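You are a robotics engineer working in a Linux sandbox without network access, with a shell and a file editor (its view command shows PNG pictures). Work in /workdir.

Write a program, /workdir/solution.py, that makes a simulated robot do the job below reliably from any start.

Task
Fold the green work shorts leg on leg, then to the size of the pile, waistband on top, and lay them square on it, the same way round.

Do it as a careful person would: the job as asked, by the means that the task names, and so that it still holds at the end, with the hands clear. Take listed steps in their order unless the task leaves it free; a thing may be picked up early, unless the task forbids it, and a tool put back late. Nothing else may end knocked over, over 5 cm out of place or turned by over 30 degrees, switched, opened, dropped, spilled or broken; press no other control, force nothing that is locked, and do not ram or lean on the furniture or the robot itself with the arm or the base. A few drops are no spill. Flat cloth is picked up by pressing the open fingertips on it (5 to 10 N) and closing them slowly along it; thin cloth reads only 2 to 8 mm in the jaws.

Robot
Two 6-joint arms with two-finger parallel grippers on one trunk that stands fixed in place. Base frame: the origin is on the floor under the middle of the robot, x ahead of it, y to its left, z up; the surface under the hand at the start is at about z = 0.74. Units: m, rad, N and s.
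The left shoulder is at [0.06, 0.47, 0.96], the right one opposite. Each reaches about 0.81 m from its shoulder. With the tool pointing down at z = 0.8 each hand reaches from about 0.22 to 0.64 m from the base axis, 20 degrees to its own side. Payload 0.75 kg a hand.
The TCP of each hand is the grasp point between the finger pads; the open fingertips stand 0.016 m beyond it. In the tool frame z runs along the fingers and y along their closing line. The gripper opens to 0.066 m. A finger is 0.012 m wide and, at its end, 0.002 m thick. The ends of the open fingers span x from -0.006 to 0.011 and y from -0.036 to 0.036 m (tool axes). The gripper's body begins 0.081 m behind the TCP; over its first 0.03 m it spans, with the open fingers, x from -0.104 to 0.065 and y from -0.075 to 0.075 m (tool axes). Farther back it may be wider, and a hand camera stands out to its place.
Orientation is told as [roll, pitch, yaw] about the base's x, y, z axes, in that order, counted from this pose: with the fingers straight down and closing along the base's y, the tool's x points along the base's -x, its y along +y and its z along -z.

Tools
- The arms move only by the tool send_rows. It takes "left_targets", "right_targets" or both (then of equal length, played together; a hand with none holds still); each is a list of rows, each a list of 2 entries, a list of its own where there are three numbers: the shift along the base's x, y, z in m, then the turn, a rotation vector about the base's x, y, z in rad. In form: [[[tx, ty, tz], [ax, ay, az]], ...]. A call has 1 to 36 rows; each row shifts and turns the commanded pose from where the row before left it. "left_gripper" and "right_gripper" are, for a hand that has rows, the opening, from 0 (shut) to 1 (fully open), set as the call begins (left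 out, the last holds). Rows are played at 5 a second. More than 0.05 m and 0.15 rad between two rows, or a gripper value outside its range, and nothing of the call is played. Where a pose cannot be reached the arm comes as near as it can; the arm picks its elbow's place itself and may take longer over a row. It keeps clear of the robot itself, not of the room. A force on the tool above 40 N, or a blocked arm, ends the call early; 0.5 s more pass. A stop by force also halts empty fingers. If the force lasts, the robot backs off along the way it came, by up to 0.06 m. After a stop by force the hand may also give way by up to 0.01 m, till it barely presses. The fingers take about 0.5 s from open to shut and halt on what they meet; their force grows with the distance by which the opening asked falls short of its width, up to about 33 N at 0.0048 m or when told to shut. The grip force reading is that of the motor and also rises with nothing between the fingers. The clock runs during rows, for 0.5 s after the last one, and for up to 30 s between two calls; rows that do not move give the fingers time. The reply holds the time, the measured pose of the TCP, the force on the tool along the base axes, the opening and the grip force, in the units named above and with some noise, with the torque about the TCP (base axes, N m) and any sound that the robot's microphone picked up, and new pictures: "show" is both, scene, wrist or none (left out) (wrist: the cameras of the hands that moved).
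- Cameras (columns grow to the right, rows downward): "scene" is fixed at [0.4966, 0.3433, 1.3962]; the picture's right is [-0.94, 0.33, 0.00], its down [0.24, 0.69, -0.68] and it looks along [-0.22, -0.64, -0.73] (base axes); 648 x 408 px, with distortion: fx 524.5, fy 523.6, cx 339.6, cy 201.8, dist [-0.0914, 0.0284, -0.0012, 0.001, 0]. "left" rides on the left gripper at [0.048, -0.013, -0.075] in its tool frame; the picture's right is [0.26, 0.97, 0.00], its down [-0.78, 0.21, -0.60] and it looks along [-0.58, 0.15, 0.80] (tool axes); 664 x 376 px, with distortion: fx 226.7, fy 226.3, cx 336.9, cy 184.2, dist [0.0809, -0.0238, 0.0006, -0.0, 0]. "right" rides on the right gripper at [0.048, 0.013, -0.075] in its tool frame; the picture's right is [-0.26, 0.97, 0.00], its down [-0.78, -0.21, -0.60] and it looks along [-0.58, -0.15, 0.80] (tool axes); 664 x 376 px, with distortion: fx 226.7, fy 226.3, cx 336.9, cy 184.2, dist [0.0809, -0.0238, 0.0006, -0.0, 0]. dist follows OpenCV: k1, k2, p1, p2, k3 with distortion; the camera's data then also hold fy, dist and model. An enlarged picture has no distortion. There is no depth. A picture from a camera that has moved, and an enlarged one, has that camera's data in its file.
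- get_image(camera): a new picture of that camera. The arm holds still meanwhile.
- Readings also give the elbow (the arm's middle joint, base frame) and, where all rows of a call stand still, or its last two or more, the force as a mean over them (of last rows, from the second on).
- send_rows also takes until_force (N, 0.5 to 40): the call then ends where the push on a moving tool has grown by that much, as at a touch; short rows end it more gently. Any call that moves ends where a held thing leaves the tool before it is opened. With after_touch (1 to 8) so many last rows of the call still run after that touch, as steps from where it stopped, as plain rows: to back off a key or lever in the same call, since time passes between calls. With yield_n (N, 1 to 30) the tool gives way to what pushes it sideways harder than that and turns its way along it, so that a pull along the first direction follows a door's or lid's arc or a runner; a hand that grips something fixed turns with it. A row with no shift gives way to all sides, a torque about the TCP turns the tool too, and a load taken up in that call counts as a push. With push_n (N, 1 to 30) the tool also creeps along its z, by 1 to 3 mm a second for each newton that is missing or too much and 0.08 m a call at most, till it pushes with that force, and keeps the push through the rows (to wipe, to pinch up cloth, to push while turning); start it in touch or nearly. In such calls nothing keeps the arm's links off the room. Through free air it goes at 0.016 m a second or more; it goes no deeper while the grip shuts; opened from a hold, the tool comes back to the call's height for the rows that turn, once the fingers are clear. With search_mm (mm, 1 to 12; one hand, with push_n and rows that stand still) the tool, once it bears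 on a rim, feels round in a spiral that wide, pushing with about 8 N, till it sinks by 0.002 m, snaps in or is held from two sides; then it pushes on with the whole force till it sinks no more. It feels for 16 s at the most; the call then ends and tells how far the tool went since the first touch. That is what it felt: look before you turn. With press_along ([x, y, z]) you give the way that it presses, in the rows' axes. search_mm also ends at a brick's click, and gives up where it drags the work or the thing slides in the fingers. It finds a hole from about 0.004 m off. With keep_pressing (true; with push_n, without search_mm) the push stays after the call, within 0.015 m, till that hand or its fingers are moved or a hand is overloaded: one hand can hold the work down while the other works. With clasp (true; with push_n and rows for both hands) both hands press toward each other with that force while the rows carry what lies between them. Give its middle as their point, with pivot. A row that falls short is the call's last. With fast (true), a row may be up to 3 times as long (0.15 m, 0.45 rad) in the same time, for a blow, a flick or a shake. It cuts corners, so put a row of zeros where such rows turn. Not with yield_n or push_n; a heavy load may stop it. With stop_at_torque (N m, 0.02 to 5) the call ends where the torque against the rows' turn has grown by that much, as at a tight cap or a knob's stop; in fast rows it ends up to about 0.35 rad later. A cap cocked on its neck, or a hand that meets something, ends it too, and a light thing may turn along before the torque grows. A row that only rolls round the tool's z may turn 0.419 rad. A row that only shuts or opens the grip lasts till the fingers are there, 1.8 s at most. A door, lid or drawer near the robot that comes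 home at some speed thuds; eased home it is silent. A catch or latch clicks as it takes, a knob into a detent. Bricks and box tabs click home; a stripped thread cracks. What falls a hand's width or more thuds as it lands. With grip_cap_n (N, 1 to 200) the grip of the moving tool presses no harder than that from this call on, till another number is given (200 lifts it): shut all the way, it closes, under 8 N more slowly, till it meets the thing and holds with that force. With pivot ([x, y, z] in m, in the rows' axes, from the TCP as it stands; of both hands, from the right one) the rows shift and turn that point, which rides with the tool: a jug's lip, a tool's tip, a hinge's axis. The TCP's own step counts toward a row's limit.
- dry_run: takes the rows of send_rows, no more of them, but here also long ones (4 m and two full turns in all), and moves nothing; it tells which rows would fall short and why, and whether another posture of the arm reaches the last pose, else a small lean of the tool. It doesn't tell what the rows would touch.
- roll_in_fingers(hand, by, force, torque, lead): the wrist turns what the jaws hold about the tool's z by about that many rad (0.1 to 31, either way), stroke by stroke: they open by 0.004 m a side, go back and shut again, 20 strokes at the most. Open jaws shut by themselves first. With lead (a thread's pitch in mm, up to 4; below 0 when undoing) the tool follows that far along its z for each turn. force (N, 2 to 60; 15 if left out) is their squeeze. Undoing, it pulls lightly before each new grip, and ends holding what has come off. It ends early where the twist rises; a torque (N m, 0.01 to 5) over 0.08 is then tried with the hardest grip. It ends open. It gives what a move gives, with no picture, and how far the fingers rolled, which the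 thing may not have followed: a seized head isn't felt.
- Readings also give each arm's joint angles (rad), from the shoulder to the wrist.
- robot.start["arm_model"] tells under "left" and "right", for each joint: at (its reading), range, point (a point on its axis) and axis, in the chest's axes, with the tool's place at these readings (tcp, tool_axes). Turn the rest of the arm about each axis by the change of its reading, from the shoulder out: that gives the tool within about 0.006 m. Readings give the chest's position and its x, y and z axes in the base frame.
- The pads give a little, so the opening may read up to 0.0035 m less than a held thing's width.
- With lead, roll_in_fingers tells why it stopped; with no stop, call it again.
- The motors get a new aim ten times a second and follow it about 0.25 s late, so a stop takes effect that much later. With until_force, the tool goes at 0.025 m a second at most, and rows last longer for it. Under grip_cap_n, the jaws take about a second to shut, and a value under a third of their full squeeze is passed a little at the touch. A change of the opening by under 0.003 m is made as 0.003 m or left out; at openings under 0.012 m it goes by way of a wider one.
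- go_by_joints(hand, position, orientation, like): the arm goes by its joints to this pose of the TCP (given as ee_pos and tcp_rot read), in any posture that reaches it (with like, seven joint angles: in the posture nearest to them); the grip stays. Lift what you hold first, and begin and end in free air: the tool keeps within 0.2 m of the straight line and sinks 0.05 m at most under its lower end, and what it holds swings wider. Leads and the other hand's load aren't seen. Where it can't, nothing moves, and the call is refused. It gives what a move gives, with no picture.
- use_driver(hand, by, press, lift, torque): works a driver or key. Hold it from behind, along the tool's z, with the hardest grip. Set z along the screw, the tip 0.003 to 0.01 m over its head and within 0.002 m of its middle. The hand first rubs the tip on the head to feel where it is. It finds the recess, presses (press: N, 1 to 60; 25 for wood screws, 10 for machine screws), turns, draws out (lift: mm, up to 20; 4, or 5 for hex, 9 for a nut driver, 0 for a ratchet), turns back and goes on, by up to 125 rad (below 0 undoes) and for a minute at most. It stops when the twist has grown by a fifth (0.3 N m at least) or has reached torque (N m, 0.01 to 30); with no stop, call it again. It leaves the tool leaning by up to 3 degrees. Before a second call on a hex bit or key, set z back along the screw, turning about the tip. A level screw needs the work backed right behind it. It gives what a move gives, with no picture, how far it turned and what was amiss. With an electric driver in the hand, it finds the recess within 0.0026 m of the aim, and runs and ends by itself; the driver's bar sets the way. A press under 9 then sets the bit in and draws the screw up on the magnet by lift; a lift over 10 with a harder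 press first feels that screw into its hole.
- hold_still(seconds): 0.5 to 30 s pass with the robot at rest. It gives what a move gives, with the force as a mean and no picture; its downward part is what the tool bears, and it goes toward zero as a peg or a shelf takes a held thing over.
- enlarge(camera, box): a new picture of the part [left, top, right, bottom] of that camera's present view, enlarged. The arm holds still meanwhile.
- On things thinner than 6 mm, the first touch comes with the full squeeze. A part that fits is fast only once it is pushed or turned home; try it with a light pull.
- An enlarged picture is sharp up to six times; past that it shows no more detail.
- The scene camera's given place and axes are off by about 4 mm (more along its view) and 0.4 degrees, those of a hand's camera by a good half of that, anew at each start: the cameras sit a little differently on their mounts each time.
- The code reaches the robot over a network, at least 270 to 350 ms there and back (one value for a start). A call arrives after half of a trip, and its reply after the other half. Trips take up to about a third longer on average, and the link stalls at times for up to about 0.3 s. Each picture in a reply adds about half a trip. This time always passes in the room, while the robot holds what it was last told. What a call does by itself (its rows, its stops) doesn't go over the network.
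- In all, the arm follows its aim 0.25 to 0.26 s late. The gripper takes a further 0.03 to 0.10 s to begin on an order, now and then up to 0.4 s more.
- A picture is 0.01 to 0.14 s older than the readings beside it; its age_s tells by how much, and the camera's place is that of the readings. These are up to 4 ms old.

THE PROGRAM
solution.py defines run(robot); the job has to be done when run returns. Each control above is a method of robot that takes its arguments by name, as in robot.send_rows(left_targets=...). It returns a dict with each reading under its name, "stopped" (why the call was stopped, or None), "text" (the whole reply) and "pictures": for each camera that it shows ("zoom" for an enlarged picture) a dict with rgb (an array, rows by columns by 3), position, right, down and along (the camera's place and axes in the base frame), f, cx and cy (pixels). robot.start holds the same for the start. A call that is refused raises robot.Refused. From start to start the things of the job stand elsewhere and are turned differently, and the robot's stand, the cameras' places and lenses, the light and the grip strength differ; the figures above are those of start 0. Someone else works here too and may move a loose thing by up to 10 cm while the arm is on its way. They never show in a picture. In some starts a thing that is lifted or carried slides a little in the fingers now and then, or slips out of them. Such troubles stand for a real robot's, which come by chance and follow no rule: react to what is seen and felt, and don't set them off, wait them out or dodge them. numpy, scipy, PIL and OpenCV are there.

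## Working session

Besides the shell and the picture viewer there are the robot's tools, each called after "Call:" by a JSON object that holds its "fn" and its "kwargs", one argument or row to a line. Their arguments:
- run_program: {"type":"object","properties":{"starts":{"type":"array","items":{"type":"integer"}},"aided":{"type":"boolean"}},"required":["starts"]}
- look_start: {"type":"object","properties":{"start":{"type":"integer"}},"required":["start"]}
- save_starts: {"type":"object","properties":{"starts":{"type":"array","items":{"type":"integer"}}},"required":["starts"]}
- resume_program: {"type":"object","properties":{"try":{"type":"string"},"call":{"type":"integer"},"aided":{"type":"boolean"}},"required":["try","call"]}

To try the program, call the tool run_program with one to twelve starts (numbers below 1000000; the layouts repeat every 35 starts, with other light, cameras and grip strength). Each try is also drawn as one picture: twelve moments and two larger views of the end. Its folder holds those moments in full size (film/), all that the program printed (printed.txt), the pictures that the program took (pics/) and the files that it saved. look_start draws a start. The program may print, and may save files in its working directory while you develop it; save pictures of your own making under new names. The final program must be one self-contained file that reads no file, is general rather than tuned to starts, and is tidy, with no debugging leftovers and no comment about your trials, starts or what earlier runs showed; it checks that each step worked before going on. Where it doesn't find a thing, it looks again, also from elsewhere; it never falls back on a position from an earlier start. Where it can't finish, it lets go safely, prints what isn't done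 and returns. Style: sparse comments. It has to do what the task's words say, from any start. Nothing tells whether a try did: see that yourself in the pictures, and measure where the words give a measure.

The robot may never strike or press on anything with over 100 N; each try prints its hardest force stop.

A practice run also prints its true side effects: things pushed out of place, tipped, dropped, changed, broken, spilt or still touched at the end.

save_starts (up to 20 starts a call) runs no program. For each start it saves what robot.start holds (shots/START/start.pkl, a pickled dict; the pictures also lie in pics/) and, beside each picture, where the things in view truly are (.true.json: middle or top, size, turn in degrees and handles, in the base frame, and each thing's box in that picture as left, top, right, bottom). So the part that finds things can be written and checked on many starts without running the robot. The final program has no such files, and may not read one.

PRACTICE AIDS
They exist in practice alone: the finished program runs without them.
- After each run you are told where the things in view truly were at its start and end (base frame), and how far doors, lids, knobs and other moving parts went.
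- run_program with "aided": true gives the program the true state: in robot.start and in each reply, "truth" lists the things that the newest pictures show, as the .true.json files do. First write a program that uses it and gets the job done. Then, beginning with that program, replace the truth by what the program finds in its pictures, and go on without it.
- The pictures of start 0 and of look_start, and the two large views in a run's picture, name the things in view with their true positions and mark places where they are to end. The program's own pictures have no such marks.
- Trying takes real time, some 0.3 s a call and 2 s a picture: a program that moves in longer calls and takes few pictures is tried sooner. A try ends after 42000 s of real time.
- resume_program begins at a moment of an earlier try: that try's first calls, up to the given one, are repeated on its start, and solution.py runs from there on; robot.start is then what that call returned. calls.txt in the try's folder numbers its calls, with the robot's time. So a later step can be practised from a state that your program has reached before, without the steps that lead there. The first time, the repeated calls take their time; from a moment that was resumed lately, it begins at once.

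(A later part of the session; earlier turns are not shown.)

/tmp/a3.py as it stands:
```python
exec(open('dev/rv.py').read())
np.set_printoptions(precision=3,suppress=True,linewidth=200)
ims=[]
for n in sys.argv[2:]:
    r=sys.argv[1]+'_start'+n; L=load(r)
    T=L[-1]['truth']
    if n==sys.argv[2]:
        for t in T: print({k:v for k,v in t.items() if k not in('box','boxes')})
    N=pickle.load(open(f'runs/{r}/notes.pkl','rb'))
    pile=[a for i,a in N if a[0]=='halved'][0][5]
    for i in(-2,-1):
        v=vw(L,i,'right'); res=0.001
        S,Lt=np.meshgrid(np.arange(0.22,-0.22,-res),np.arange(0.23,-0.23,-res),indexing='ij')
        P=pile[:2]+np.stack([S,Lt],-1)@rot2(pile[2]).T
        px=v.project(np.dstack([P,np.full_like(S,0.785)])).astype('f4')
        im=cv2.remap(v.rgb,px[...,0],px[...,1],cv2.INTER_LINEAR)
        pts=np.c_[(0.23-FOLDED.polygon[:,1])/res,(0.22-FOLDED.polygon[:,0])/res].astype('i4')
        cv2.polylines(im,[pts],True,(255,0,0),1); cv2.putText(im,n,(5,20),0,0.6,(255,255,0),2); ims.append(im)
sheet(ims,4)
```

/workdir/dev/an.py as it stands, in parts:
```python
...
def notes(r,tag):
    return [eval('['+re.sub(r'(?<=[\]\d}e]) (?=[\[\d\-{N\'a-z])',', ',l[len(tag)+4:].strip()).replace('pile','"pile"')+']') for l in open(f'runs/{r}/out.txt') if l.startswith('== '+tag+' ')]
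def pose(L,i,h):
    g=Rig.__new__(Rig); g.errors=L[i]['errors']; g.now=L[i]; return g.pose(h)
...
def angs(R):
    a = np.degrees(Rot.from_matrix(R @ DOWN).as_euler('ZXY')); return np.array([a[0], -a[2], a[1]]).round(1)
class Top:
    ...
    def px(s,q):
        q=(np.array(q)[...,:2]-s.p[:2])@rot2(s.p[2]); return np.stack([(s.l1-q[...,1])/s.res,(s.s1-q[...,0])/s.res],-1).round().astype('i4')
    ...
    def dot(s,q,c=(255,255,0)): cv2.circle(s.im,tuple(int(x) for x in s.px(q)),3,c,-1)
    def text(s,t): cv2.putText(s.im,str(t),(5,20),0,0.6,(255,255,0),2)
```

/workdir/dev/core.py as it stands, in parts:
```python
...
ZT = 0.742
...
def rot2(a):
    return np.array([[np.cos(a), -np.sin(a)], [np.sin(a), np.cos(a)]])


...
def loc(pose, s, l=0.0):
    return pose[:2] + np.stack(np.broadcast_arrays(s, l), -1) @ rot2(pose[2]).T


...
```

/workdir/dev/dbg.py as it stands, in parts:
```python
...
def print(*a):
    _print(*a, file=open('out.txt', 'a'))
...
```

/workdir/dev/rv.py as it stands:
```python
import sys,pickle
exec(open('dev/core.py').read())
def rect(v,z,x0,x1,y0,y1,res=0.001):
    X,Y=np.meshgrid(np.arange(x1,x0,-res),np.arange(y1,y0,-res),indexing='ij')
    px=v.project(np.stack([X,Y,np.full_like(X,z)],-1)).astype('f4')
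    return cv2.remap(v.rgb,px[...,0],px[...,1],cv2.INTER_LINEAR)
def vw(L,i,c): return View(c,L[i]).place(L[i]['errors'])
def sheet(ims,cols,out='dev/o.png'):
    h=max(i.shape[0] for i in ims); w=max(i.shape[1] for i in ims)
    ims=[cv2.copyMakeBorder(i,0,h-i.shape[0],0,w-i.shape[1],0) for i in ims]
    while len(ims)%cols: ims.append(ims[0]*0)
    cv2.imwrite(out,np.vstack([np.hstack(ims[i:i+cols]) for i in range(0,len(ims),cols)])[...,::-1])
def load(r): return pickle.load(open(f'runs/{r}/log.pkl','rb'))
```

Call:
{"fn": "run_program", "kwargs": {
  "starts": [19,33,5,15,0,6,7,9,11,13,14,18],
  "aided": true
}}

```text
start 19: the program ran to its end; ended at 125 s after 51 calls; force stops 0; side effects: none; picture: runs/017_start19/film.png
truly, at the start (base frame, m): green work shorts middle [0.518, 0.12, 0.743], its own corners (two of the hem, then the upper outer ends) [[0.28, 0.437, 0.746], [0.28, -0.197, 0.746], [0.76, -0.079, 0.747], [0.759, 0.314, 0.751]], the middle of its top edge [0.76, 0.12, 0.742], 100% lying open
truly, at the end (base frame, m): green work shorts middle [0.585, -0.399, 0.781], its own corners (two of the hem, then the upper outer ends) [[0.659, -0.551, 0.787], [0.611, -0.567, 0.774], [0.736, -0.469, 0.794], [0.731, -0.474, 0.777]], the middle of its top edge [0.752, -0.291, 0.776], 31% lying open; folded work shorts middle [0.611, -0.426, 0.764], turned -98.0 degrees; folded work shorts middle [0.594, -0.417, 0.748], turned -100.0 degrees; laundry detergent middle [0.85, -0.57, 0.881], turned -82.0 degrees

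start 33: the program ran to its end; ended at 129 s after 51 calls; force stops 0; side effects: ws shorts is still touched; picture: runs/017_start33/film.png
truly, at the start (base frame, m): green work shorts middle [0.418, 0.12, 0.743], its own corners (two of the hem, then the upper outer ends) [[0.18, 0.437, 0.746], [0.18, -0.197, 0.746], [0.66, -0.079, 0.747], [0.659, 0.314, 0.751]], the middle of its top edge [0.66, 0.12, 0.742], 100% lying open
truly, at the end (base frame, m): green work shorts middle [0.311, -0.426, 0.78], its own corners (two of the hem, then the upper outer ends) [[0.41, -0.564, 0.788], [0.39, -0.564, 0.773], [0.48, -0.449, 0.79], [0.476, -0.46, 0.773]], the middle of its top edge [0.447, -0.282, 0.776], 31% lying open; folded work shorts middle [0.36, -0.435, 0.764], turned -80.0 degrees; folded work shorts middle [0.342, -0.433, 0.748], turned -82.0 degrees

start 5: the program ran to its end; ended at 108 s after 48 calls; force stops 0; side effects: ws shorts is still touched; picture: runs/017_start5/film.png
truly, at the start (base frame, m): green work shorts middle [0.418, 0.02, 0.743], its own corners (two of the hem, then the upper outer ends) [[0.18, 0.337, 0.746], [0.18, -0.297, 0.746], [0.659, -0.179, 0.747], [0.659, 0.214, 0.751]], the middle of its top edge [0.66, 0.02, 0.742], 100% lying open; folded work shorts middle [0.479, -0.518, 0.764], turned -70.0 degrees; folded work shorts middle [0.455, -0.512, 0.748], turned -72.0 degrees
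truly, at the end (base frame, m): green work shorts middle [0.402, 0.033, 0.748], its own corners (two of the hem, then the upper outer ends) [[0.389, -0.053, 0.742], [0.47, -0.252, 0.756], [0.46, 0.218, 0.776], [0.475, 0.259, 0.751]], the middle of its top edge [0.3, 0.249, 0.746], 49% lying open

start 15: the program ran to its end; ended at 151 s after 66 calls; force stops 0; side effects: none; picture: runs/017_start15/film.png
truly, at the start (base frame, m): green work shorts middle [0.418, -0.03, 0.743], its own corners (two of the hem, then the upper outer ends) [[0.18, 0.287, 0.746], [0.18, -0.347, 0.746], [0.659, -0.229, 0.747], [0.659, 0.164, 0.751]], the middle of its top edge [0.66, -0.03, 0.742], 100% lying open; folded work shorts middle [0.388, -0.557, 0.764], turned -86.0 degrees; folded work shorts middle [0.369, -0.558, 0.748], turned -89.0 degrees
truly, at the end (base frame, m): green work shorts middle [0.353, -0.525, 0.78], its own corners (two of the hem, then the upper outer ends) [[0.437, -0.693, 0.787], [0.458, -0.594, 0.775], [0.5, -0.574, 0.794], [0.522, -0.581, 0.776]], the middle of its top edge [0.501, -0.401, 0.776], 34% lying open; folded work shorts middle [0.388, -0.557, 0.764], turned -86.0 degrees; folded work shorts middle [0.369, -0.558, 0.748], turned -89.0 degrees

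start 0: the program ran to its end; ended at 157 s after 64 calls; force stops 0; side effects: none; picture: runs/017_start0/film.png
truly, at the start (base frame, m): green work shorts middle [0.468, -0.08, 0.743], its own corners (two of the hem, then the upper outer ends) [[0.23, 0.237, 0.746], [0.23, -0.397, 0.746], [0.709, -0.279, 0.747], [0.709, 0.114, 0.751]], the middle of its top edge [0.71, -0.08, 0.742], 100% lying open
truly, at the end (base frame, m): green work shorts middle [0.542, -0.545, 0.773], its own corners (two of the hem, then the upper outer ends) [[0.592, -0.481, 0.742], [0.514, -0.756, 0.774], [0.616, -0.718, 0.777], [0.722, -0.359, 0.75]], the middle of its top edge [0.674, -0.532, 0.787], 42% lying open; folded work shorts middle [0.515, -0.634, 0.764], turned -100.0 degrees; folded work shorts middle [0.5, -0.624, 0.748], turned -102.0 degrees; laundry detergent middle [0.8, -0.77, 0.881], turned -82.0 degrees

start 6: the program ran to its end; ended at 143 s after 63 calls; force stops 0; side effects: none; picture: runs/017_start6/film.png
truly, at the start (base frame, m): green work shorts middle [0.418, 0.02, 0.743], its own corners (two of the hem, then the upper outer ends) [[0.18, 0.337, 0.746], [0.18, -0.297, 0.746], [0.66, -0.178, 0.747], [0.659, 0.215, 0.751]], the middle of its top edge [0.66, 0.02, 0.742], 100% lying open
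truly, at the end (base frame, m): green work shorts middle [0.455, -0.48, 0.781], its own corners (two of the hem, then the upper outer ends) [[0.513, -0.646, 0.786], [0.496, -0.644, 0.774], [0.615, -0.527, 0.791], [0.624, -0.532, 0.773]], the middle of its top edge [0.616, -0.349, 0.782], 31% lying open; folded work shorts middle [0.485, -0.502, 0.764], turned -95.0 degrees; folded work shorts middle [0.466, -0.496, 0.748], turned -97.0 degrees; laundry detergent middle [0.75, -0.67, 0.881], turned -82.0 degrees

start 7: the program ran to its end; ended at 121 s after 51 calls; force stops 0; side effects: none; picture: runs/017_start7/film.png
truly, at the start (base frame, m): green work shorts middle [0.418, 0.02, 0.743], its own corners (two of the hem, then the upper outer ends) [[0.18, 0.337, 0.746], [0.18, -0.297, 0.746], [0.659, -0.179, 0.747], [0.659, 0.214, 0.751]], the middle of its top edge [0.66, 0.02, 0.742], 100% lying open
truly, at the end (base frame, m): green work shorts middle [0.405, -0.547, 0.781], its own corners (two of the hem, then the upper outer ends) [[0.537, -0.651, 0.79], [0.516, -0.664, 0.773], [0.57, -0.537, 0.793], [0.573, -0.541, 0.775]], the middle of its top edge [0.501, -0.374, 0.776], 31% lying open; folded work shorts middle [0.444, -0.537, 0.764], turned -69.0 degrees; folded work shorts middle [0.42, -0.531, 0.748], turned -71.0 degrees

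start 9: the program ran to its end; ended at 123 s after 51 calls; force stops 0; side effects: none; picture: runs/017_start9/film.png
truly, at the start (base frame, m): green work shorts middle [0.418, 0.02, 0.743], its own corners (two of the hem, then the upper outer ends) [[0.18, 0.337, 0.746], [0.18, -0.297, 0.746], [0.659, -0.179, 0.747], [0.659, 0.214, 0.751]], the middle of its top edge [0.66, 0.02, 0.742], 100% lying open
truly, at the end (base frame, m): green work shorts middle [0.386, -0.506, 0.782], its own corners (two of the hem, then the upper outer ends) [[0.459, -0.664, 0.786], [0.447, -0.658, 0.773], [0.538, -0.571, 0.793], [0.539, -0.568, 0.774]], the middle of its top edge [0.548, -0.395, 0.783], 30% lying open; folded work shorts middle [0.412, -0.548, 0.764], turned -93.0 degrees; folded work shorts middle [0.392, -0.544, 0.748], turned -96.0 degrees

start 11: the program ran to its end; ended at 134 s after 52 calls; force stops 0; side effects: none; picture: runs/017_start11/film.png
truly, at the start (base frame, m): green work shorts middle [0.418, -0.03, 0.743], its own corners (two of the hem, then the upper outer ends) [[0.18, 0.287, 0.746], [0.18, -0.347, 0.746], [0.659, -0.229, 0.747], [0.659, 0.164, 0.751]], the middle of its top edge [0.66, -0.03, 0.742], 100% lying open
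truly, at the end (base frame, m): green work shorts middle [0.345, -0.511, 0.781], its own corners (two of the hem, then the upper outer ends) [[0.418, -0.656, 0.785], [0.383, -0.675, 0.774], [0.495, -0.589, 0.795], [0.493, -0.584, 0.773]], the middle of its top edge [0.516, -0.414, 0.784], 31% lying open; folded work shorts middle [0.38, -0.556, 0.764], turned -97.0 degrees; folded work shorts middle [0.362, -0.548, 0.748], turned -99.0 degrees

start 13: the program ran to its end; ended at 143 s after 52 calls; force stops 0; side effects: none; picture: runs/017_start13/film.png
truly, at the start (base frame, m): green work shorts middle [0.447, 0.082, 0.743], its own corners (two of the hem, then the upper outer ends) [[0.229, 0.413, 0.747], [0.191, -0.22, 0.747], [0.676, -0.13, 0.747], [0.699, 0.262, 0.751]], the middle of its top edge [0.689, 0.068, 0.742], 100% lying open
truly, at the end (base frame, m): green work shorts middle [0.442, -0.526, 0.781], its own corners (two of the hem, then the upper outer ends) [[0.507, -0.691, 0.786], [0.493, -0.677, 0.773], [0.593, -0.588, 0.795], [0.593, -0.59, 0.773]], the middle of its top edge [0.605, -0.415, 0.775], 31% lying open; folded work shorts middle [0.476, -0.549, 0.764], turned -97.0 degrees; folded work shorts middle [0.458, -0.541, 0.748], turned -99.0 degrees; laundry detergent middle [0.75, -0.67, 0.881], turned -82.0 degrees

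start 14: the program ran to its end; ended at 122 s after 51 calls; force stops 0; side effects: none; picture: runs/017_start14/film.png
truly, at the start (base frame, m): green work shorts middle [0.418, 0.02, 0.743], its own corners (two of the hem, then the upper outer ends) [[0.18, 0.337, 0.746], [0.18, -0.297, 0.746], [0.659, -0.179, 0.747], [0.659, 0.214, 0.751]], the middle of its top edge [0.66, 0.02, 0.742], 100% lying open
truly, at the end (base frame, m): green work shorts middle [0.468, -0.488, 0.782], its own corners (two of the hem, then the upper outer ends) [[0.548, -0.632, 0.787], [0.532, -0.639, 0.773], [0.622, -0.556, 0.79], [0.632, -0.534, 0.775]], the middle of its top edge [0.627, -0.365, 0.788], 31% lying open; folded work shorts middle [0.497, -0.521, 0.764], turned -91.0 degrees; folded work shorts middle [0.477, -0.521, 0.748], turned -93.0 degrees; laundry detergent middle [0.75, -0.67, 0.881], turned -82.0 degrees

start 18: the program ran to its end; ended at 123 s after 50 calls; force stops 0; side effects: none; picture: runs/017_start18/film.png
truly, at the start (base frame, m): green work shorts middle [0.418, 0.02, 0.743], its own corners (two of the hem, then the upper outer ends) [[0.18, 0.337, 0.746], [0.18, -0.297, 0.746], [0.66, -0.178, 0.747], [0.659, 0.215, 0.751]], the middle of its top edge [0.66, 0.02, 0.742], 100% lying open
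truly, at the end (base frame, m): green work shorts middle [0.455, -0.454, 0.782], its own corners (two of the hem, then the upper outer ends) [[0.547, -0.602, 0.791], [0.531, -0.601, 0.773], [0.613, -0.492, 0.799], [0.621, -0.485, 0.777]], the middle of its top edge [0.593, -0.31, 0.785], 31% lying open; folded work shorts middle [0.486, -0.482, 0.764], turned -84.0 degrees; folded work shorts middle [0.468, -0.482, 0.748], turned -86.0 degrees
```

```bash
cd /workdir; for n in 19 33 5 15 0 6 7 9 11 13 14 18; do echo "## $n"; grep -h "^== \(hems\|trouble\|end\|tow\|package\)\|reach\|stopped" runs/017_start$n/out.txt | cut -c1-190; done; python3 /tmp/a3.py 017 19 33 15 0 6 7 9 11 13 14 18 >/dev/null
```

```text
## 19
== hems 0.003 [0.0, 0.0] [0.0022, -0.0004]
== package [0.4606, -0.0306, 0.8895] [0.8456, 0.5788] [[-0.0028, -0.0028], [0.0034, 0.0376], [0.0042, 0.0399], [-0.0246, -0.2094]]
== tow [-0.1225, -0.0842] [0.7178, -0.4109, 0.8179] [0.72, -0.4219] 60.3676 None 14 9 0.0014
== tow [-0.1225, -0.0842] [0.6109, -0.4907, 0.8324] [0.609, -0.4903] 25.8875 [0.0027, -0.0091] 4 1 0.001
== tow [-0.1225, -0.0842] [0.5363, -0.5009, 0.8171] [0.5385, -0.4992] 6.4829 None 4 1 0.0001
== tow [-0.1225, -0.0842] [0.4797, -0.4999, 0.8023] [0.478, -0.4967] -7.7637 None 4 3 0.0003
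== end [-0.0113, -0.0004] 2.3269 [0.8276, 0.6041]
## 33
== hems 0.005 [0.14, 0.16] [0.0021, -0.0004]
== package [0.4536, -0.0264, 0.9161] [0.7792, 0.6411] [[-0.0142, -0.0215], [0.001, 0.017], [0.0031, 0.0266], [-0.0058, -0.1758]]
== tow [-0.1228, -0.0921] [0.4023, -0.3613, 0.8358] [0.4018, -0.3681] 33.6552 [-0.0199, 0.1286] 13 5 0.0
== tow [-0.1228, -0.0921] [0.3497, -0.4468, 0.8459] [0.348, -0.4491] 26.2182 [-0.0071, 0.0017] 7 2 0.0002
== tow [-0.1228, -0.0921] [0.3, -0.4972, 0.8232] [0.2992, -0.4975] 16.8913 [0.0019, 0.0391] 4 1 0.0001
== tow [-0.1228, -0.0921] [0.247, -0.5442, 0.803] [0.247, -0.5431] 9.5745 None 4 3 0.0011
== end [-0.0258, -0.0028] -2.4567 [0.702, 0.5207]
## 5
== hems 0.0034 [0.02, 0.0] [-0.0007, -0.0016]
== trouble the cloth could not be pinched
## 15
== hems 0.0031 [0.0, 0.94] [0.0014, 0.0013]
== hems 0.0065 [0.36, 0.0] [0.0006, 0.001]
== package [0.4529, -0.0511, 0.9117] [0.781, 0.5965] [[-0.0059, -0.0191], [-0.0026, 0.0256], [0.0014, 0.0175], [-0.0129, -0.224]]
== tow [-0.1177, -0.0872] [0.4657, -0.4756, 0.8284] [0.4672, -0.482] 39.6896 [-0.0162, 0.0649] 16 8 0.0001
== tow [-0.1177, -0.0872] [0.3936, -0.5618, 0.845] [0.3926, -0.5631] 23.5957 [-0.0114, -0.0419] 7 2 0.0002
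== tow [-0.1177, -0.0872] [0.3273, -0.6026, 0.825] [0.3264, -0.6028] 8.9059 [-0.006, -0.0087] 4 1 0.0001
== tow [-0.1177, -0.0872] [0.2775, -0.649, 0.8058] [0.2741, -0.6469] 3.4594 None 4 3 0.0005
== end [-0.0114, 0.0062] 2.5681 [0.86, 0.7929]
## 0
== hems 0.0084 [0.8, 0.0] [0.0021, 0.003]
== hems 0.0031 [0.0, 0.0] [0.0008, 0.0015]
== package [0.4282, -0.035, 0.945] [0.6248, 0.6277] [[-0.0014, 0.2234], [0.0054, -0.0591], [-0.0012, -0.0421], [0.0079, -0.4046]]
== tow [-0.1195, -0.1152] [0.6323, -0.6075, 0.8179] [0.6322, -0.6189] 36.796 [-0.0185, -0.0816] 16 10 0.0003
== tow [-0.1195, -0.1152] [0.4691, -0.6734, 0.841] [0.468, -0.6714] -9.5712 None 7 3 0.0027
== tow [-0.1195, -0.1152] [0.4017, -0.6667, 0.8263] [0.4013, -0.6676] -21.855 None 4 1 0.0016
== tow [-0.1195, -0.1152] [0.3754, -0.7267, 0.8073] [0.3763, -0.7272] -10.1605 None 4 3 0.0008
== end [-0.0116, 0.0011] -7.6711 [0.5673, 0.3418]
## 6
== hems 0.003 [0.0, 0.6] [0.0012, 0.0024]
== hems 0.0079 [0.0, 0.0] [0.0028, 0.0004]
== package [0.4484, -0.0344, 0.8901] [0.8205, 0.745] [[-0.0116, 0.0986], [0.0093, 0.0851], [0.0041, 0.0131], [-0.0007, -0.1691]]
== tow [-0.1228, -0.1014] [0.5501, -0.4918, 0.8232] [0.5524, -0.5038] 41.2416 [0.0146, -0.0347] 15 9 0.0002
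== tow [-0.1228, -0.1014] [0.4836, -0.5562, 0.8423] [0.4827, -0.5537] 22.441 [0.0111, 0.0217] 5 1 0.0005
== tow [-0.1228, -0.1014] [0.4186, -0.5857, 0.825] [0.4178, -0.5843] 8.6955 [0.0201, 0.0137] 4 1 0.0003
== tow [-0.1228, -0.1014] [0.3505, -0.5969, 0.8034] [0.3493, -0.597] -5.1288 None 4 3 0.0003
== end [-0.0143, 0.0004] 2.6395 [0.8636, 0.5458]
## 7
== hems 0.0042 [0.0, 0.1] [0.0003, -0.0014]
== package [0.4335, -0.0282, 0.9742] [0.6355, 0.764] [[-0.029, -0.0253], [-0.0007, 0.0263], [0.0009, -0.0164], [0.0007, -0.1907]]
== tow [-0.1257, -0.1053] [0.4731, -0.466, 0.8264] [0.4765, -0.4745] 44.1648 [-0.0207, 0.0967] 16 8 0.0
== tow [-0.1257, -0.1053] [0.4423, -0.5632, 0.8419] [0.4411, -0.5643] 37.1193 [-0.0155, 0.0118] 7 2 0.0002
== tow [-0.1257, -0.1053] [0.406, -0.6234, 0.8261] [0.4041, -0.6241] 28.6248 [-0.0092, 0.0408] 4 1 0.0002
== tow [-0.1257, -0.1053] [0.3646, -0.6812, 0.8076] [0.3602, -0.6795] 20.7165 None 4 3 0.0009
== end [-0.0201, -0.0092] 1.6316 [0.5081, 0.7747]
## 9
== hems 0.0045 [0.0, 0.0] [-0.0004, 0.0014]
== package [0.4642, -0.0501, 0.9368] [0.7666, 0.5957] [[-0.0042, -0.0479], [0.0011, -0.0392], [-0.0004, 0.0449], [-0.0309, -0.2101]]
== tow [-0.1221, -0.0755] [0.5001, -0.4831, 0.8263] [0.5032, -0.4933] 40.3393 [-0.022, 0.1138] 15 8 0.0001
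== tow [-0.1221, -0.0755] [0.4059, -0.5756, 0.8453] [0.404, -0.5744] 19.5778 [-0.0198, 0.002] 6 2 0.0003
== tow [-0.1221, -0.0755] [0.3419, -0.5981, 0.8238] [0.3403, -0.6] 5.6126 None 4 1 0.0
== tow [-0.1221, -0.0755] [0.2849, -0.6217, 0.7997] [0.283, -0.6205] -3.7392 None 4 3 0.0
== end [-0.0127, 0.0145] 2.0671 [0.763, 0.8451]
## 11
== hems 0.0048 [0.16, 0.12] [0.0015, 0.0031]
== package [0.467, -0.0583, 0.9753] [0.7738, 0.6364] [[-0.0038, -0.0553], [0.0026, -0.0937], [0.0025, 0.0511], [-0.0393, -0.0421]]
== tow [-0.1228, -0.0638] [0.4744, -0.4854, 0.8299] [0.4742, -0.4937] 36.6375 [-0.0357, 0.2287] 15 8 0.0001
== tow [-0.1228, -0.0638] [0.3791, -0.5717, 0.845] [0.3768, -0.5724] 19.6874 [-0.024, 0.039] 6 2 0.0004
== tow [-0.1228, -0.0638] [0.3195, -0.5978, 0.8273] [0.3188, -0.5982] 8.2666 [-0.0196, 0.0534] 4 1 0.0006
== tow [-0.1228, -0.0638] [0.2475, -0.605, 0.7985] [0.2458, -0.6024] -7.2981 None 4 3 0.0027
== end [-0.0197, 0.0093] 0.5699 [0.7558, 0.9381]
## 13
== hems 0.0052 [0.14, 0.04] [0.003, -0.0005]
== package [0.4481, -0.0384, 0.9225] [0.7469, 0.6069] [[-0.0137, 0.0162], [0.0034, 0.0099], [0.0041, 0.0155], [-0.0108, -0.1729]]
== tow [-0.1243, -0.0971] [0.5399, -0.5359, 0.8214] [0.5441, -0.5463] 35.412 [-0.004, 0.0002] 16 10 0.0001
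== tow [-0.1243, -0.0971] [0.4723, -0.5933, 0.8409] [0.4681, -0.5929] 18.5929 [-0.0114, 0.0048] 5 1 0.0001
== tow [-0.1243, -0.0971] [0.394, -0.6108, 0.8262] [0.3943, -0.6113] 1.3052 None 4 1 0.0002
== tow [-0.1243, -0.0971] [0.3364, -0.6321, 0.7996] [0.3353, -0.6316] -7.2177 None 4 3 0.0001
== end [-0.0181, -0.0009] 3.9281 [0.8887, 0.7277]
## 14
== hems 0.0046 [0.0, 0.08] [0.0024, 0.0003]
== package [0.4587, -0.0472, 0.9261] [0.7576, 0.6519] [[0.0001, -0.0255], [0.0015, 0.0092], [0.0021, 0.0289], [-0.0312, -0.1001]]
== tow [-0.1191, -0.0806] [0.5649, -0.4915, 0.8192] [0.5682, -0.5004] 41.4887 [0.0003, -0.0225] 15 9 0.0002
== tow [-0.1191, -0.0806] [0.4911, -0.5506, 0.8398] [0.4887, -0.5512] 20.8494 [-0.0108, -0.0476] 5 1 0.0003
== tow [-0.1191, -0.0806] [0.4199, -0.5712, 0.8257] [0.4186, -0.5733] 3.2618 None 4 1 0.0004
== tow [-0.1191, -0.0806] [0.373, -0.6075, 0.7996] [0.3707, -0.6063] -1.2344 None 4 3 0.0001
== end [-0.0123, 0.0052] 1.2503 [0.8043, 0.8076]
## 18
== hems 0.005 [0.0, 0.0] [0.0013, -0.0004]
== package [0.4574, -0.0486, 0.9247] [0.7325, 0.5863] [[-0.0079, 0.0098], [-0.003, 0.0385], [-0.0019, -0.0388], [-0.0217, -0.2124]]
== tow [-0.1199, -0.082] [0.5773, -0.3957, 0.8199] [0.5803, -0.4044] 59.3434 [0.0001, -0.0105] 13 6 0.0002
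== tow [-0.1199, -0.082] [0.4875, -0.5053, 0.8422] [0.4831, -0.5075] 28.0447 [0.0007, -0.1149] 6 2 0.0002
== tow [-0.1199, -0.082] [0.4019, -0.527, 0.8252] [0.402, -0.526] 3.4146 None 4 1 0.0011
== tow [-0.1199, -0.082] [0.3764, -0.5787, 0.8077] [0.3728, -0.5769] 5.8217 None 4 3 0.0008
== end [-0.0111, 0.0065] 1.2519 [0.8187, 0.8275]
```

View /workdir/dev/o.png

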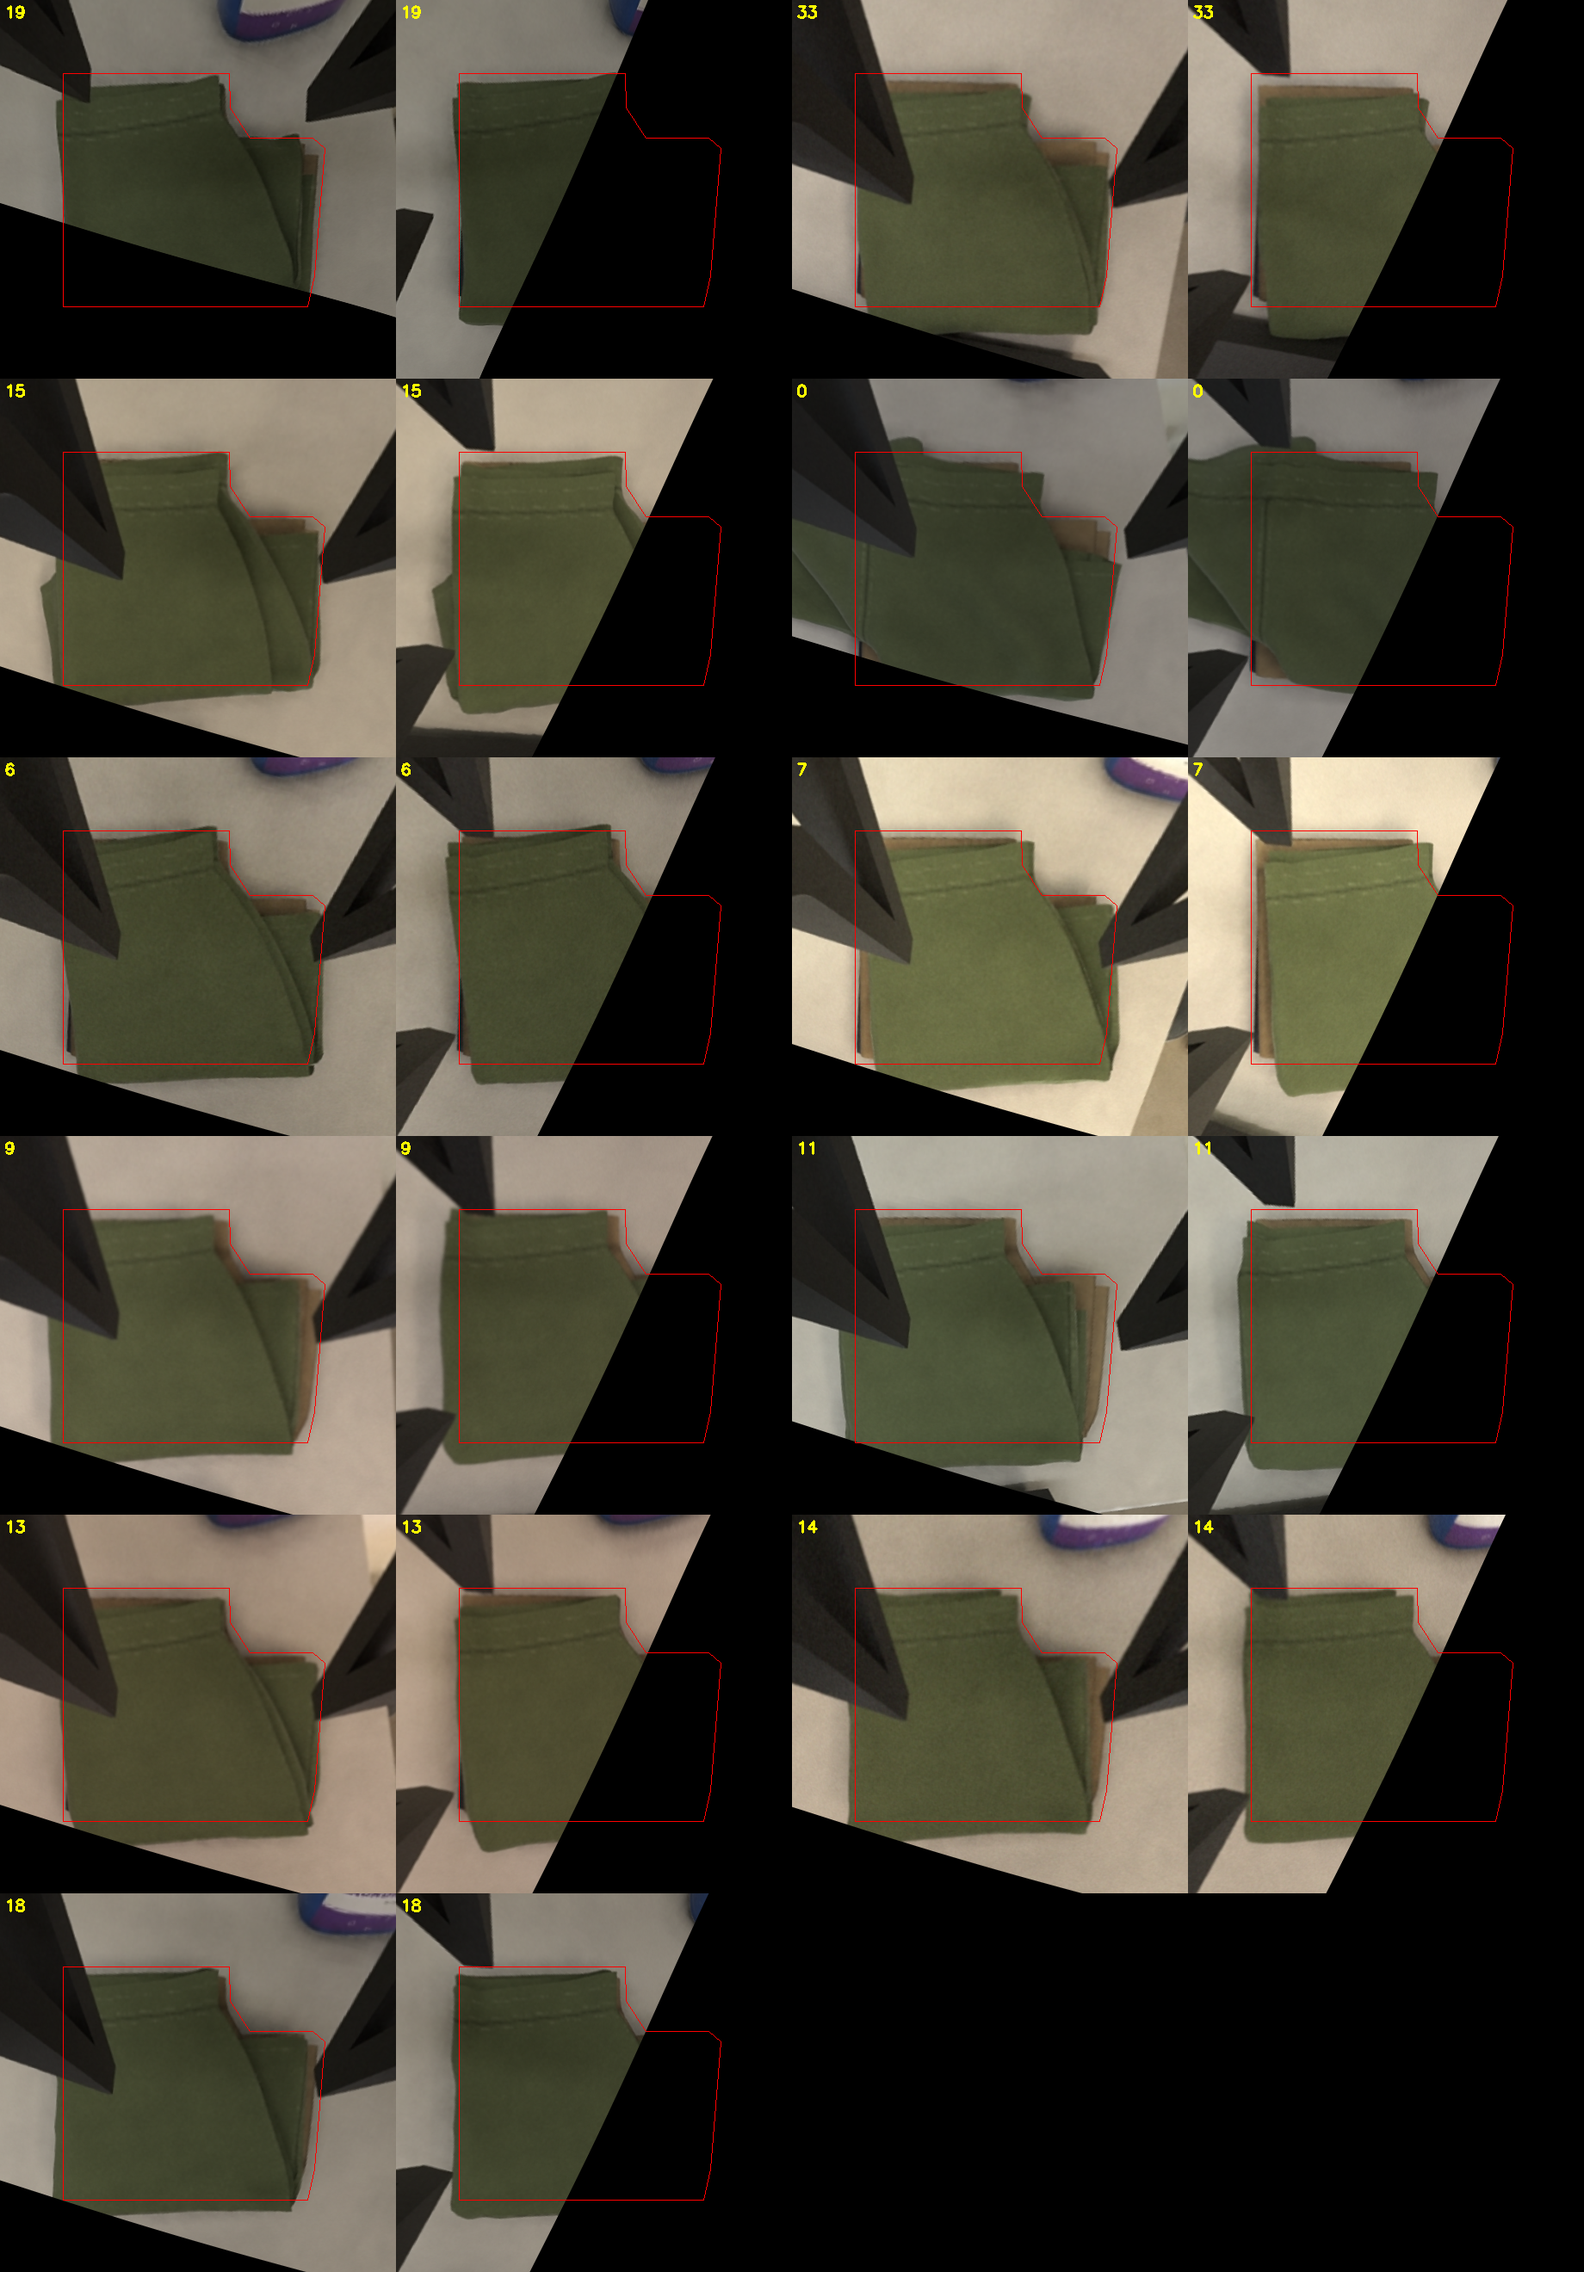

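```bash
cd /workdir && cat > /tmp/d1.py <<'E'
exec(open('dev/an.py').read())
ims=[]
for n in sys.argv[2:]:
    r=sys.argv[1]+'_start'+n; L=load(r); N=pickle.load(open(f'runs/{r}/notes.pkl','rb'))
    for (i,a),(j,b) in zip([x for x in N if x[1][0]=='hem'],[x for x in N if x[1][0]=='hems']):
        v=vw(L,i-1,'right'); line=np.array(a[2]); T=Top([v],np.array(a[1]),ZT+0.002,-0.06,0.06,-0.09,0.09,0.0005)
        cv2.line(T.im,tuple(map(int,T.px(line[:2]))),tuple(map(int,T.px(loc(line,0.06)))),(0,255,255),1); T.dot(a[4]); T.dot(a[5])
        p,R=pose(L,j-4,'right')
        for k in(1,-1): T.dot(p+k*0.033*R[:,1],(255,0,0))
        T.text(f'{n} w{b[1]} {b[2]}'); ims.append(T.im)
        for k in (3,2,1): ims.append(L[j-k]['pictures']['right']['rgb'][:240,150:510])
sheet(ims,4)
E
python3 /tmp/d1.py 017 5 0 6 15 19; sed -n '/take_hems/,/play<fold_legs/p' runs/017_start5/out.txt | grep -v "^    T" | cut -c1-150 | head -40
```

```text
[12 take_hems<run] t=27.7 wall=418  
    l [0.433 0.299 0.926] [77.1 -4.8  1.9] err [-6. -1. -4.] [-1.9 -0.3 -0. ] F [-4.0, 0.9, -4.8] Tx 0.24 w 0.0657
[13 hover<take_hems] t=29.7 wall=423  
    r [0.247 0.02  0.792] [17.2 -3.5 -0.5] err [ 2. -2.  9.] [ 0.5 -0.5  0. ] F [-1.7, -3.5, 3.9] Tx 0.0 w 0.0661
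== hem [0.2452, 0.0216, 0.3827] [0.2454, 0.0212, 0.3427] 0.1277 [0.2454, 0.0509] [0.2608, -0.0073]
[14 hover<take_hems] t=31.2 wall=426  
    r [0.254 0.02  0.777] [15.  -0.  -0.3] err [ 1. -2.  9.] [ 0.3  0.  -0.1] F [1.3, 4.0, 4.7] Tx 0.18 w 0.0661
[15 press<pinch] t=33.2 wall=481  
    r [0.253 0.021 0.743] [14.6  0.9  0.7] err [ 1.  3. -4.] [-0.7 -0.9  0.3] F [2.1, 4.7, 16.8] Tx 0.73 w 0.0661
[16 pinch<grasp] t=34.5 wall=542  
    r [0.253 0.021 0.743] [14.7  0.9  0.1] err [1. 3. 8.] [-1.  -0.9  0.2] F [-4.2, -9.9, 8.7] Tx -0.31 w 0.0661
[17 stay<pinch] t=37.0 wall=656  
    r [0.252 0.02  0.743] [14.3  0.8 -0.1] err [1. 2. 8.] [-0.7 -0.8  0.6] F [-1.8, -4.8, 11.3] Tx -0.05 w 0.0061
[18 take_hems<run] t=38.6 wall=721  
    r [0.25  0.042 0.817] [14.2 -0.5 -2.4] err [ -1.  -9. -25.] [2.3 1.3 0.1] F [0.3, -2.1, -6.6] Tx -0.21 w 0.0034
[19 take_hems<run] t=39.7 wall=762  
    r [0.259 0.015 0.824] [14.  -0.3 -1.9] err [ -3.  -3. -18.] [1.8 1.1 0.3] F [7.5, 17.7, -2.6] Tx 0.09 w 0.0034
== hems 0.0034 [0.02, 0.0] [-0.0007, -0.0016]
[20 hover<fold_legs] t=43.2 wall=859  
    l [0.628 0.152 0.776] [11.6 33.2  0.8] err [-4.  1.  3.] [-0.9  0.8  0.1] F [-6.3, 5.5, 3.1] Tx -0.25 w 0.0657
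== waist [0.6128, 0.1445, 3.4419] [0.6095, 0.1551, 3.3819] 0.1395
[21 press<pinch] t=45.1 wall=917  
    l [0.633 0.148 0.744] [10.5 35.1 -0.8] err [ 4. -3. -3.] [ 1.1 -1.1  0.1] F [-5.3, 3.1, 11.2] Tx -0.47 w 0.0661
[22 pinch<grasp] t=46.5 wall=966  
    l [0.634 0.148 0.744] [11.1 35.2 -0.2] err [ 5. -3.  8.] [ 1.2 -1.2 -0. ] F [-16.6, 11.8, 12.2] Tx 0.18 w 0.0661
[23 stay<pinch] t=48.9 wall=1053  
    l [0.636 0.146 0.744] [11.1 35.4 -0.3] err [ 7. -4.  8.] [ 1.2 -1.4 -0.1] F [-10.5, 9.4, 9.8] Tx 0.27 w 0.0065
== span 0.3997 0.4295
[24 play<fold_legs] t=52.7 wall=1160  
```

View /workdir/dev/o.png

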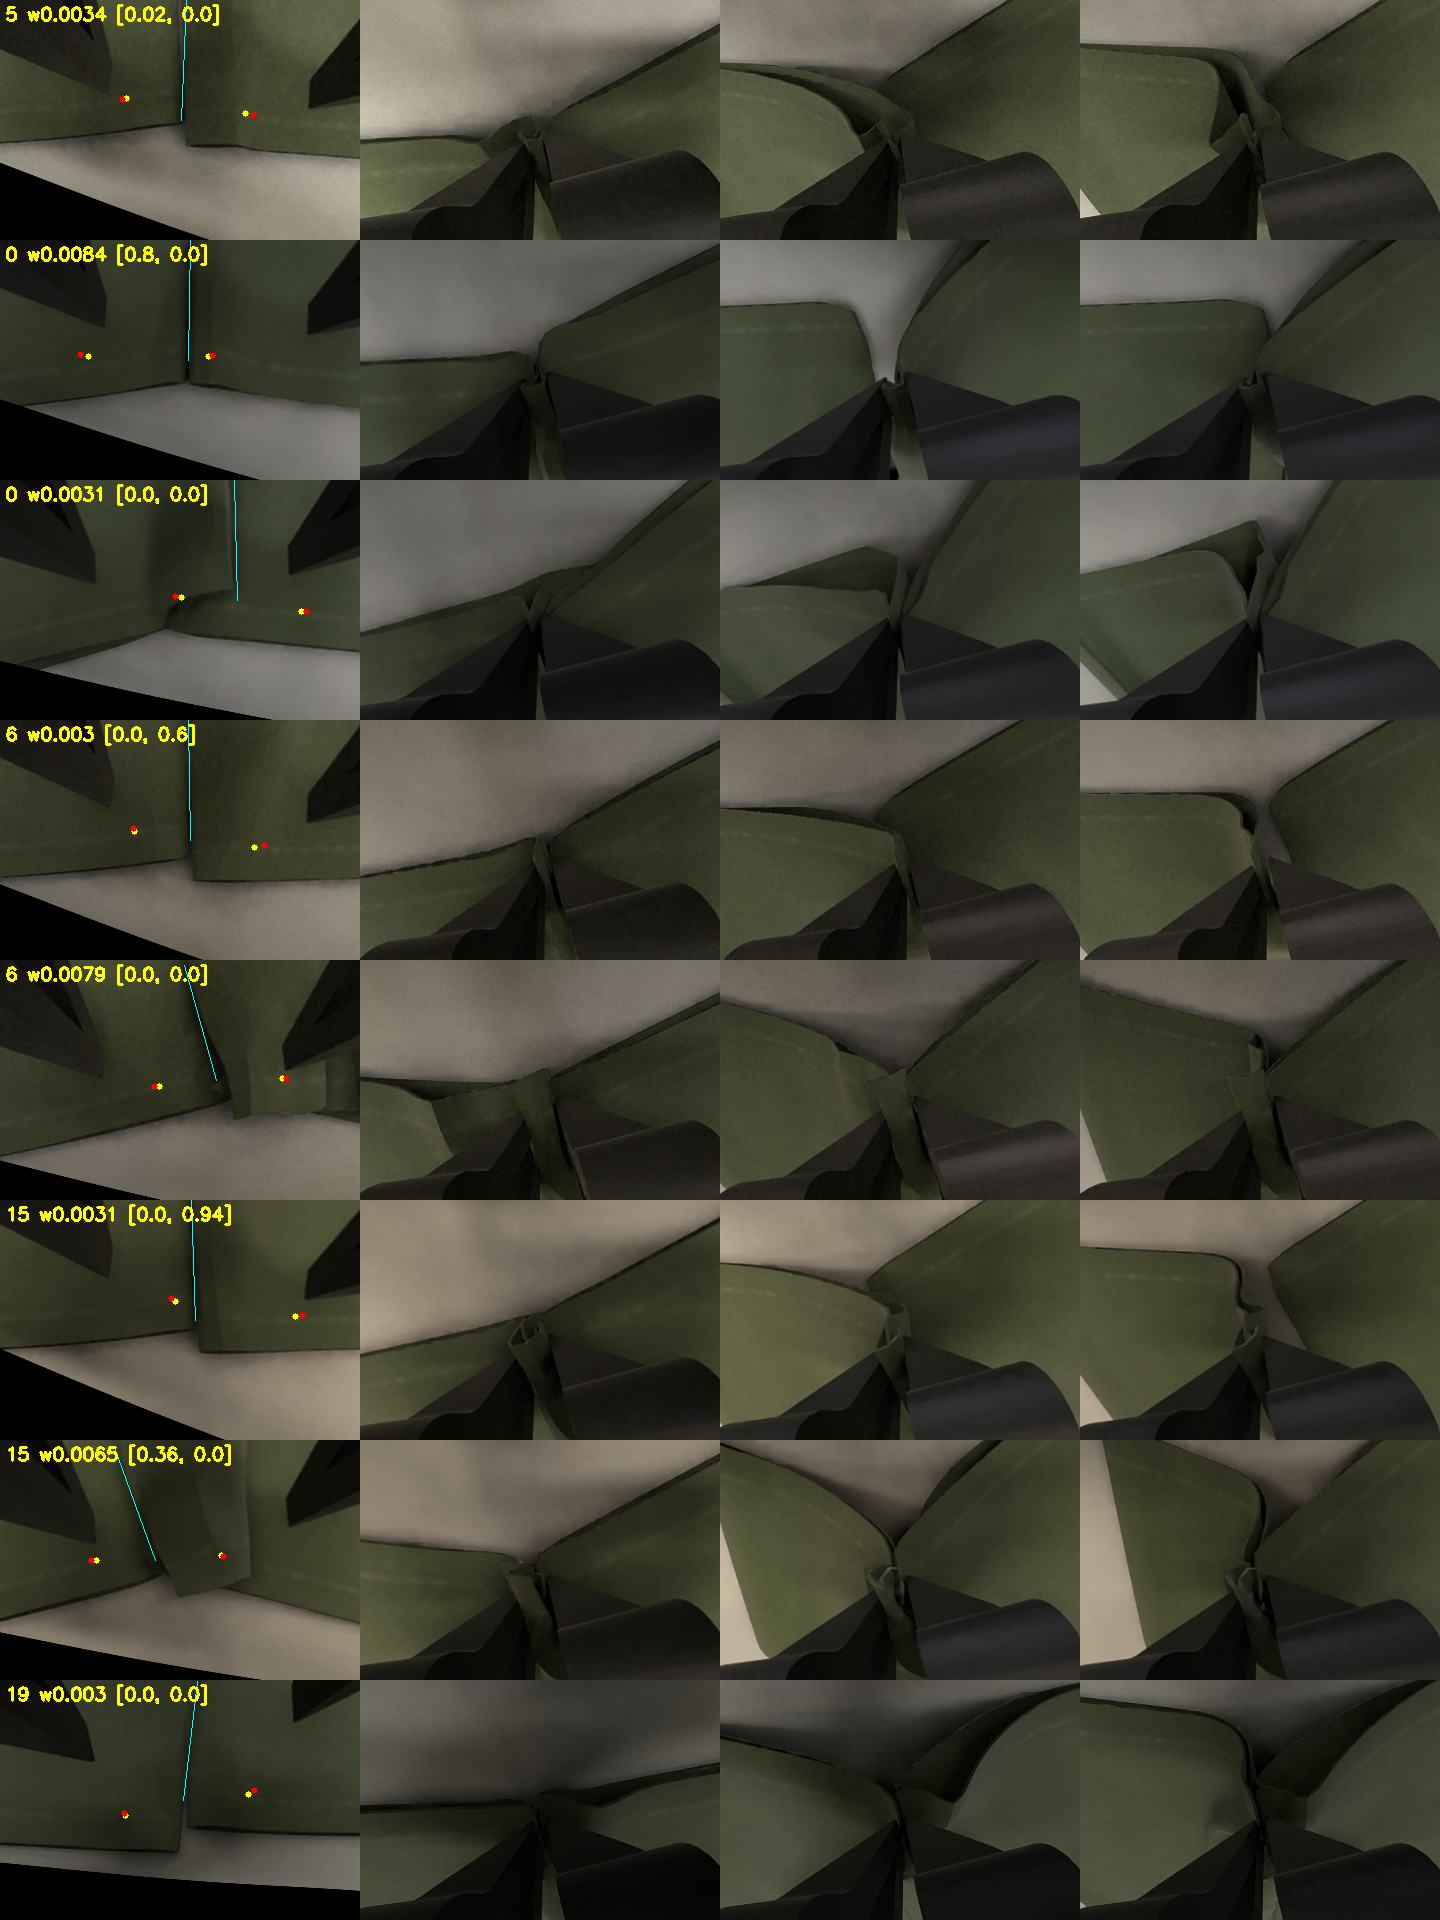

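```bash
cd /workdir && cat > /tmp/d2.py <<'E'
exec(open('dev/an.py').read())
ims=[]
def br(im): return np.clip(im*(110/np.median(im[...,1]))*0.9,0,255).astype('u1')
for n in sys.argv[2:]:
    r=sys.argv[1]+'_start'+n; L=load(r); N=pickle.load(open(f'runs/{r}/notes.pkl','rb'))
    for (i,a),(j,b) in list(zip([x for x in N if x[1][0]=='hem'],[x for x in N if x[1][0]=='hems']))[:1]:
        v=vw(L,i-1,'right'); line=np.array(a[2]); T=Top([v],line,ZT+0.002,-0.04,0.06,-0.075,0.075,0.0005); T.im=br(T.im)
        p,R=pose(L,j-4,'right')
        for k in(1,-1): T.dot(p+k*0.033*R[:,1],(255,0,0))
        T.text(f'{n} w{b[1]}'); ims.append(T.im)
        for k in (3,1): ims.append(br(L[j-k]['pictures']['right']['rgb'][20:220,180:480]))
        print(n,'off',(1000*(p[:2]-line[:2])@rot2(line[2])).round(0),'yaw',round(angs(R)[0]-np.degrees(line[2])),[(angs(pose(L,k,'right')[1])[2],round(L[k]['right_wrist_torque']@pose(L,k,'right')[1][:,0],2),L[k]['right_ft_force'][2]) for k in range(i+1,j-2)],[L[k]['right_width'] for k in range(j-3,j)],'slip',(1000*(pose(L,j-3,'right')[0]-p)@R).round(1))
sheet(ims,6)
E
python3 /tmp/d2.py 017 5 6 19 33 7 9 11 13 14 18
```

```text
5 off [ 7. -3.] yaw -5 [(0.7, 0.73, 16.8), (0.1, -0.31, 8.7), (-0.1, -0.05, 11.3)] [0.0061, 0.0034, 0.0034] slip [ 0.2 -0.4 -0.1]
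6 off [ 1. -4.] yaw -9 [(0.4, 0.72, 15.5), (1.5, 0.17, 8.1)] [0.003, 0.003, 0.003] slip [-0.4  4.2 -0.2]
19 off [-0. -3.] yaw 17 [(0.6, 0.62, 12.4), (0.0, -0.15, 12.1), (-0.0, 0.19, 13.1)] [0.0035, 0.003, 0.003] slip [-0.4  0.4  0.2]
33 off [ 2. -4.] yaw -1 [(0.3, 0.72, 15.6), (1.1, 0.05, 11.9)] [0.0064, 0.005, 0.005] slip [-3.1  0.7 -0.3]
7 off [ 4. -3.] yaw -7 [(0.5, 0.81, 17.8), (0.4, 0.11, 12.4), (-0.0, 0.05, 12.7)] [0.0044, 0.0042, 0.0042] slip [-0.2 -0.4  0.1]
9 off [ 4. -1.] yaw -8 [(0.6, 0.62, 17.0), (0.2, -0.31, 8.0), (0.2, -0.21, 8.6)] [0.0045, 0.0045, 0.0045] slip [ 0.9  0.8 -0.1]
11 off [ 6. -2.] yaw -11 [(0.7, 0.65, 13.7), (0.5, 0.05, 10.8), (-0.1, -0.21, 11.7), (0.0, -0.24, 8.7)] [0.0048, 0.0048, 0.0048] slip [-0.8  1.8 -0.3]
13 off [ 7. -3.] yaw 0 [(0.4, 0.67, 16.6), (0.8, 0.17, 12.1)] [0.0062, 0.0052, 0.0052] slip [-1.7 -0.  -0.1]
14 off [ 9. -2.] yaw -3 [(0.6, 0.72, 17.4), (0.4, -0.12, 9.7), (0.4, -0.07, 11.7)] [0.0046, 0.0046, 0.0046] slip [-1.1 -0.2  0.2]
18 off [ 3. -4.] yaw -10 [(0.2, 0.67, 15.7), (0.8, 0.24, 14.0)] [0.0053, 0.005, 0.005] slip [-1.2  1.4 -0.1]
```

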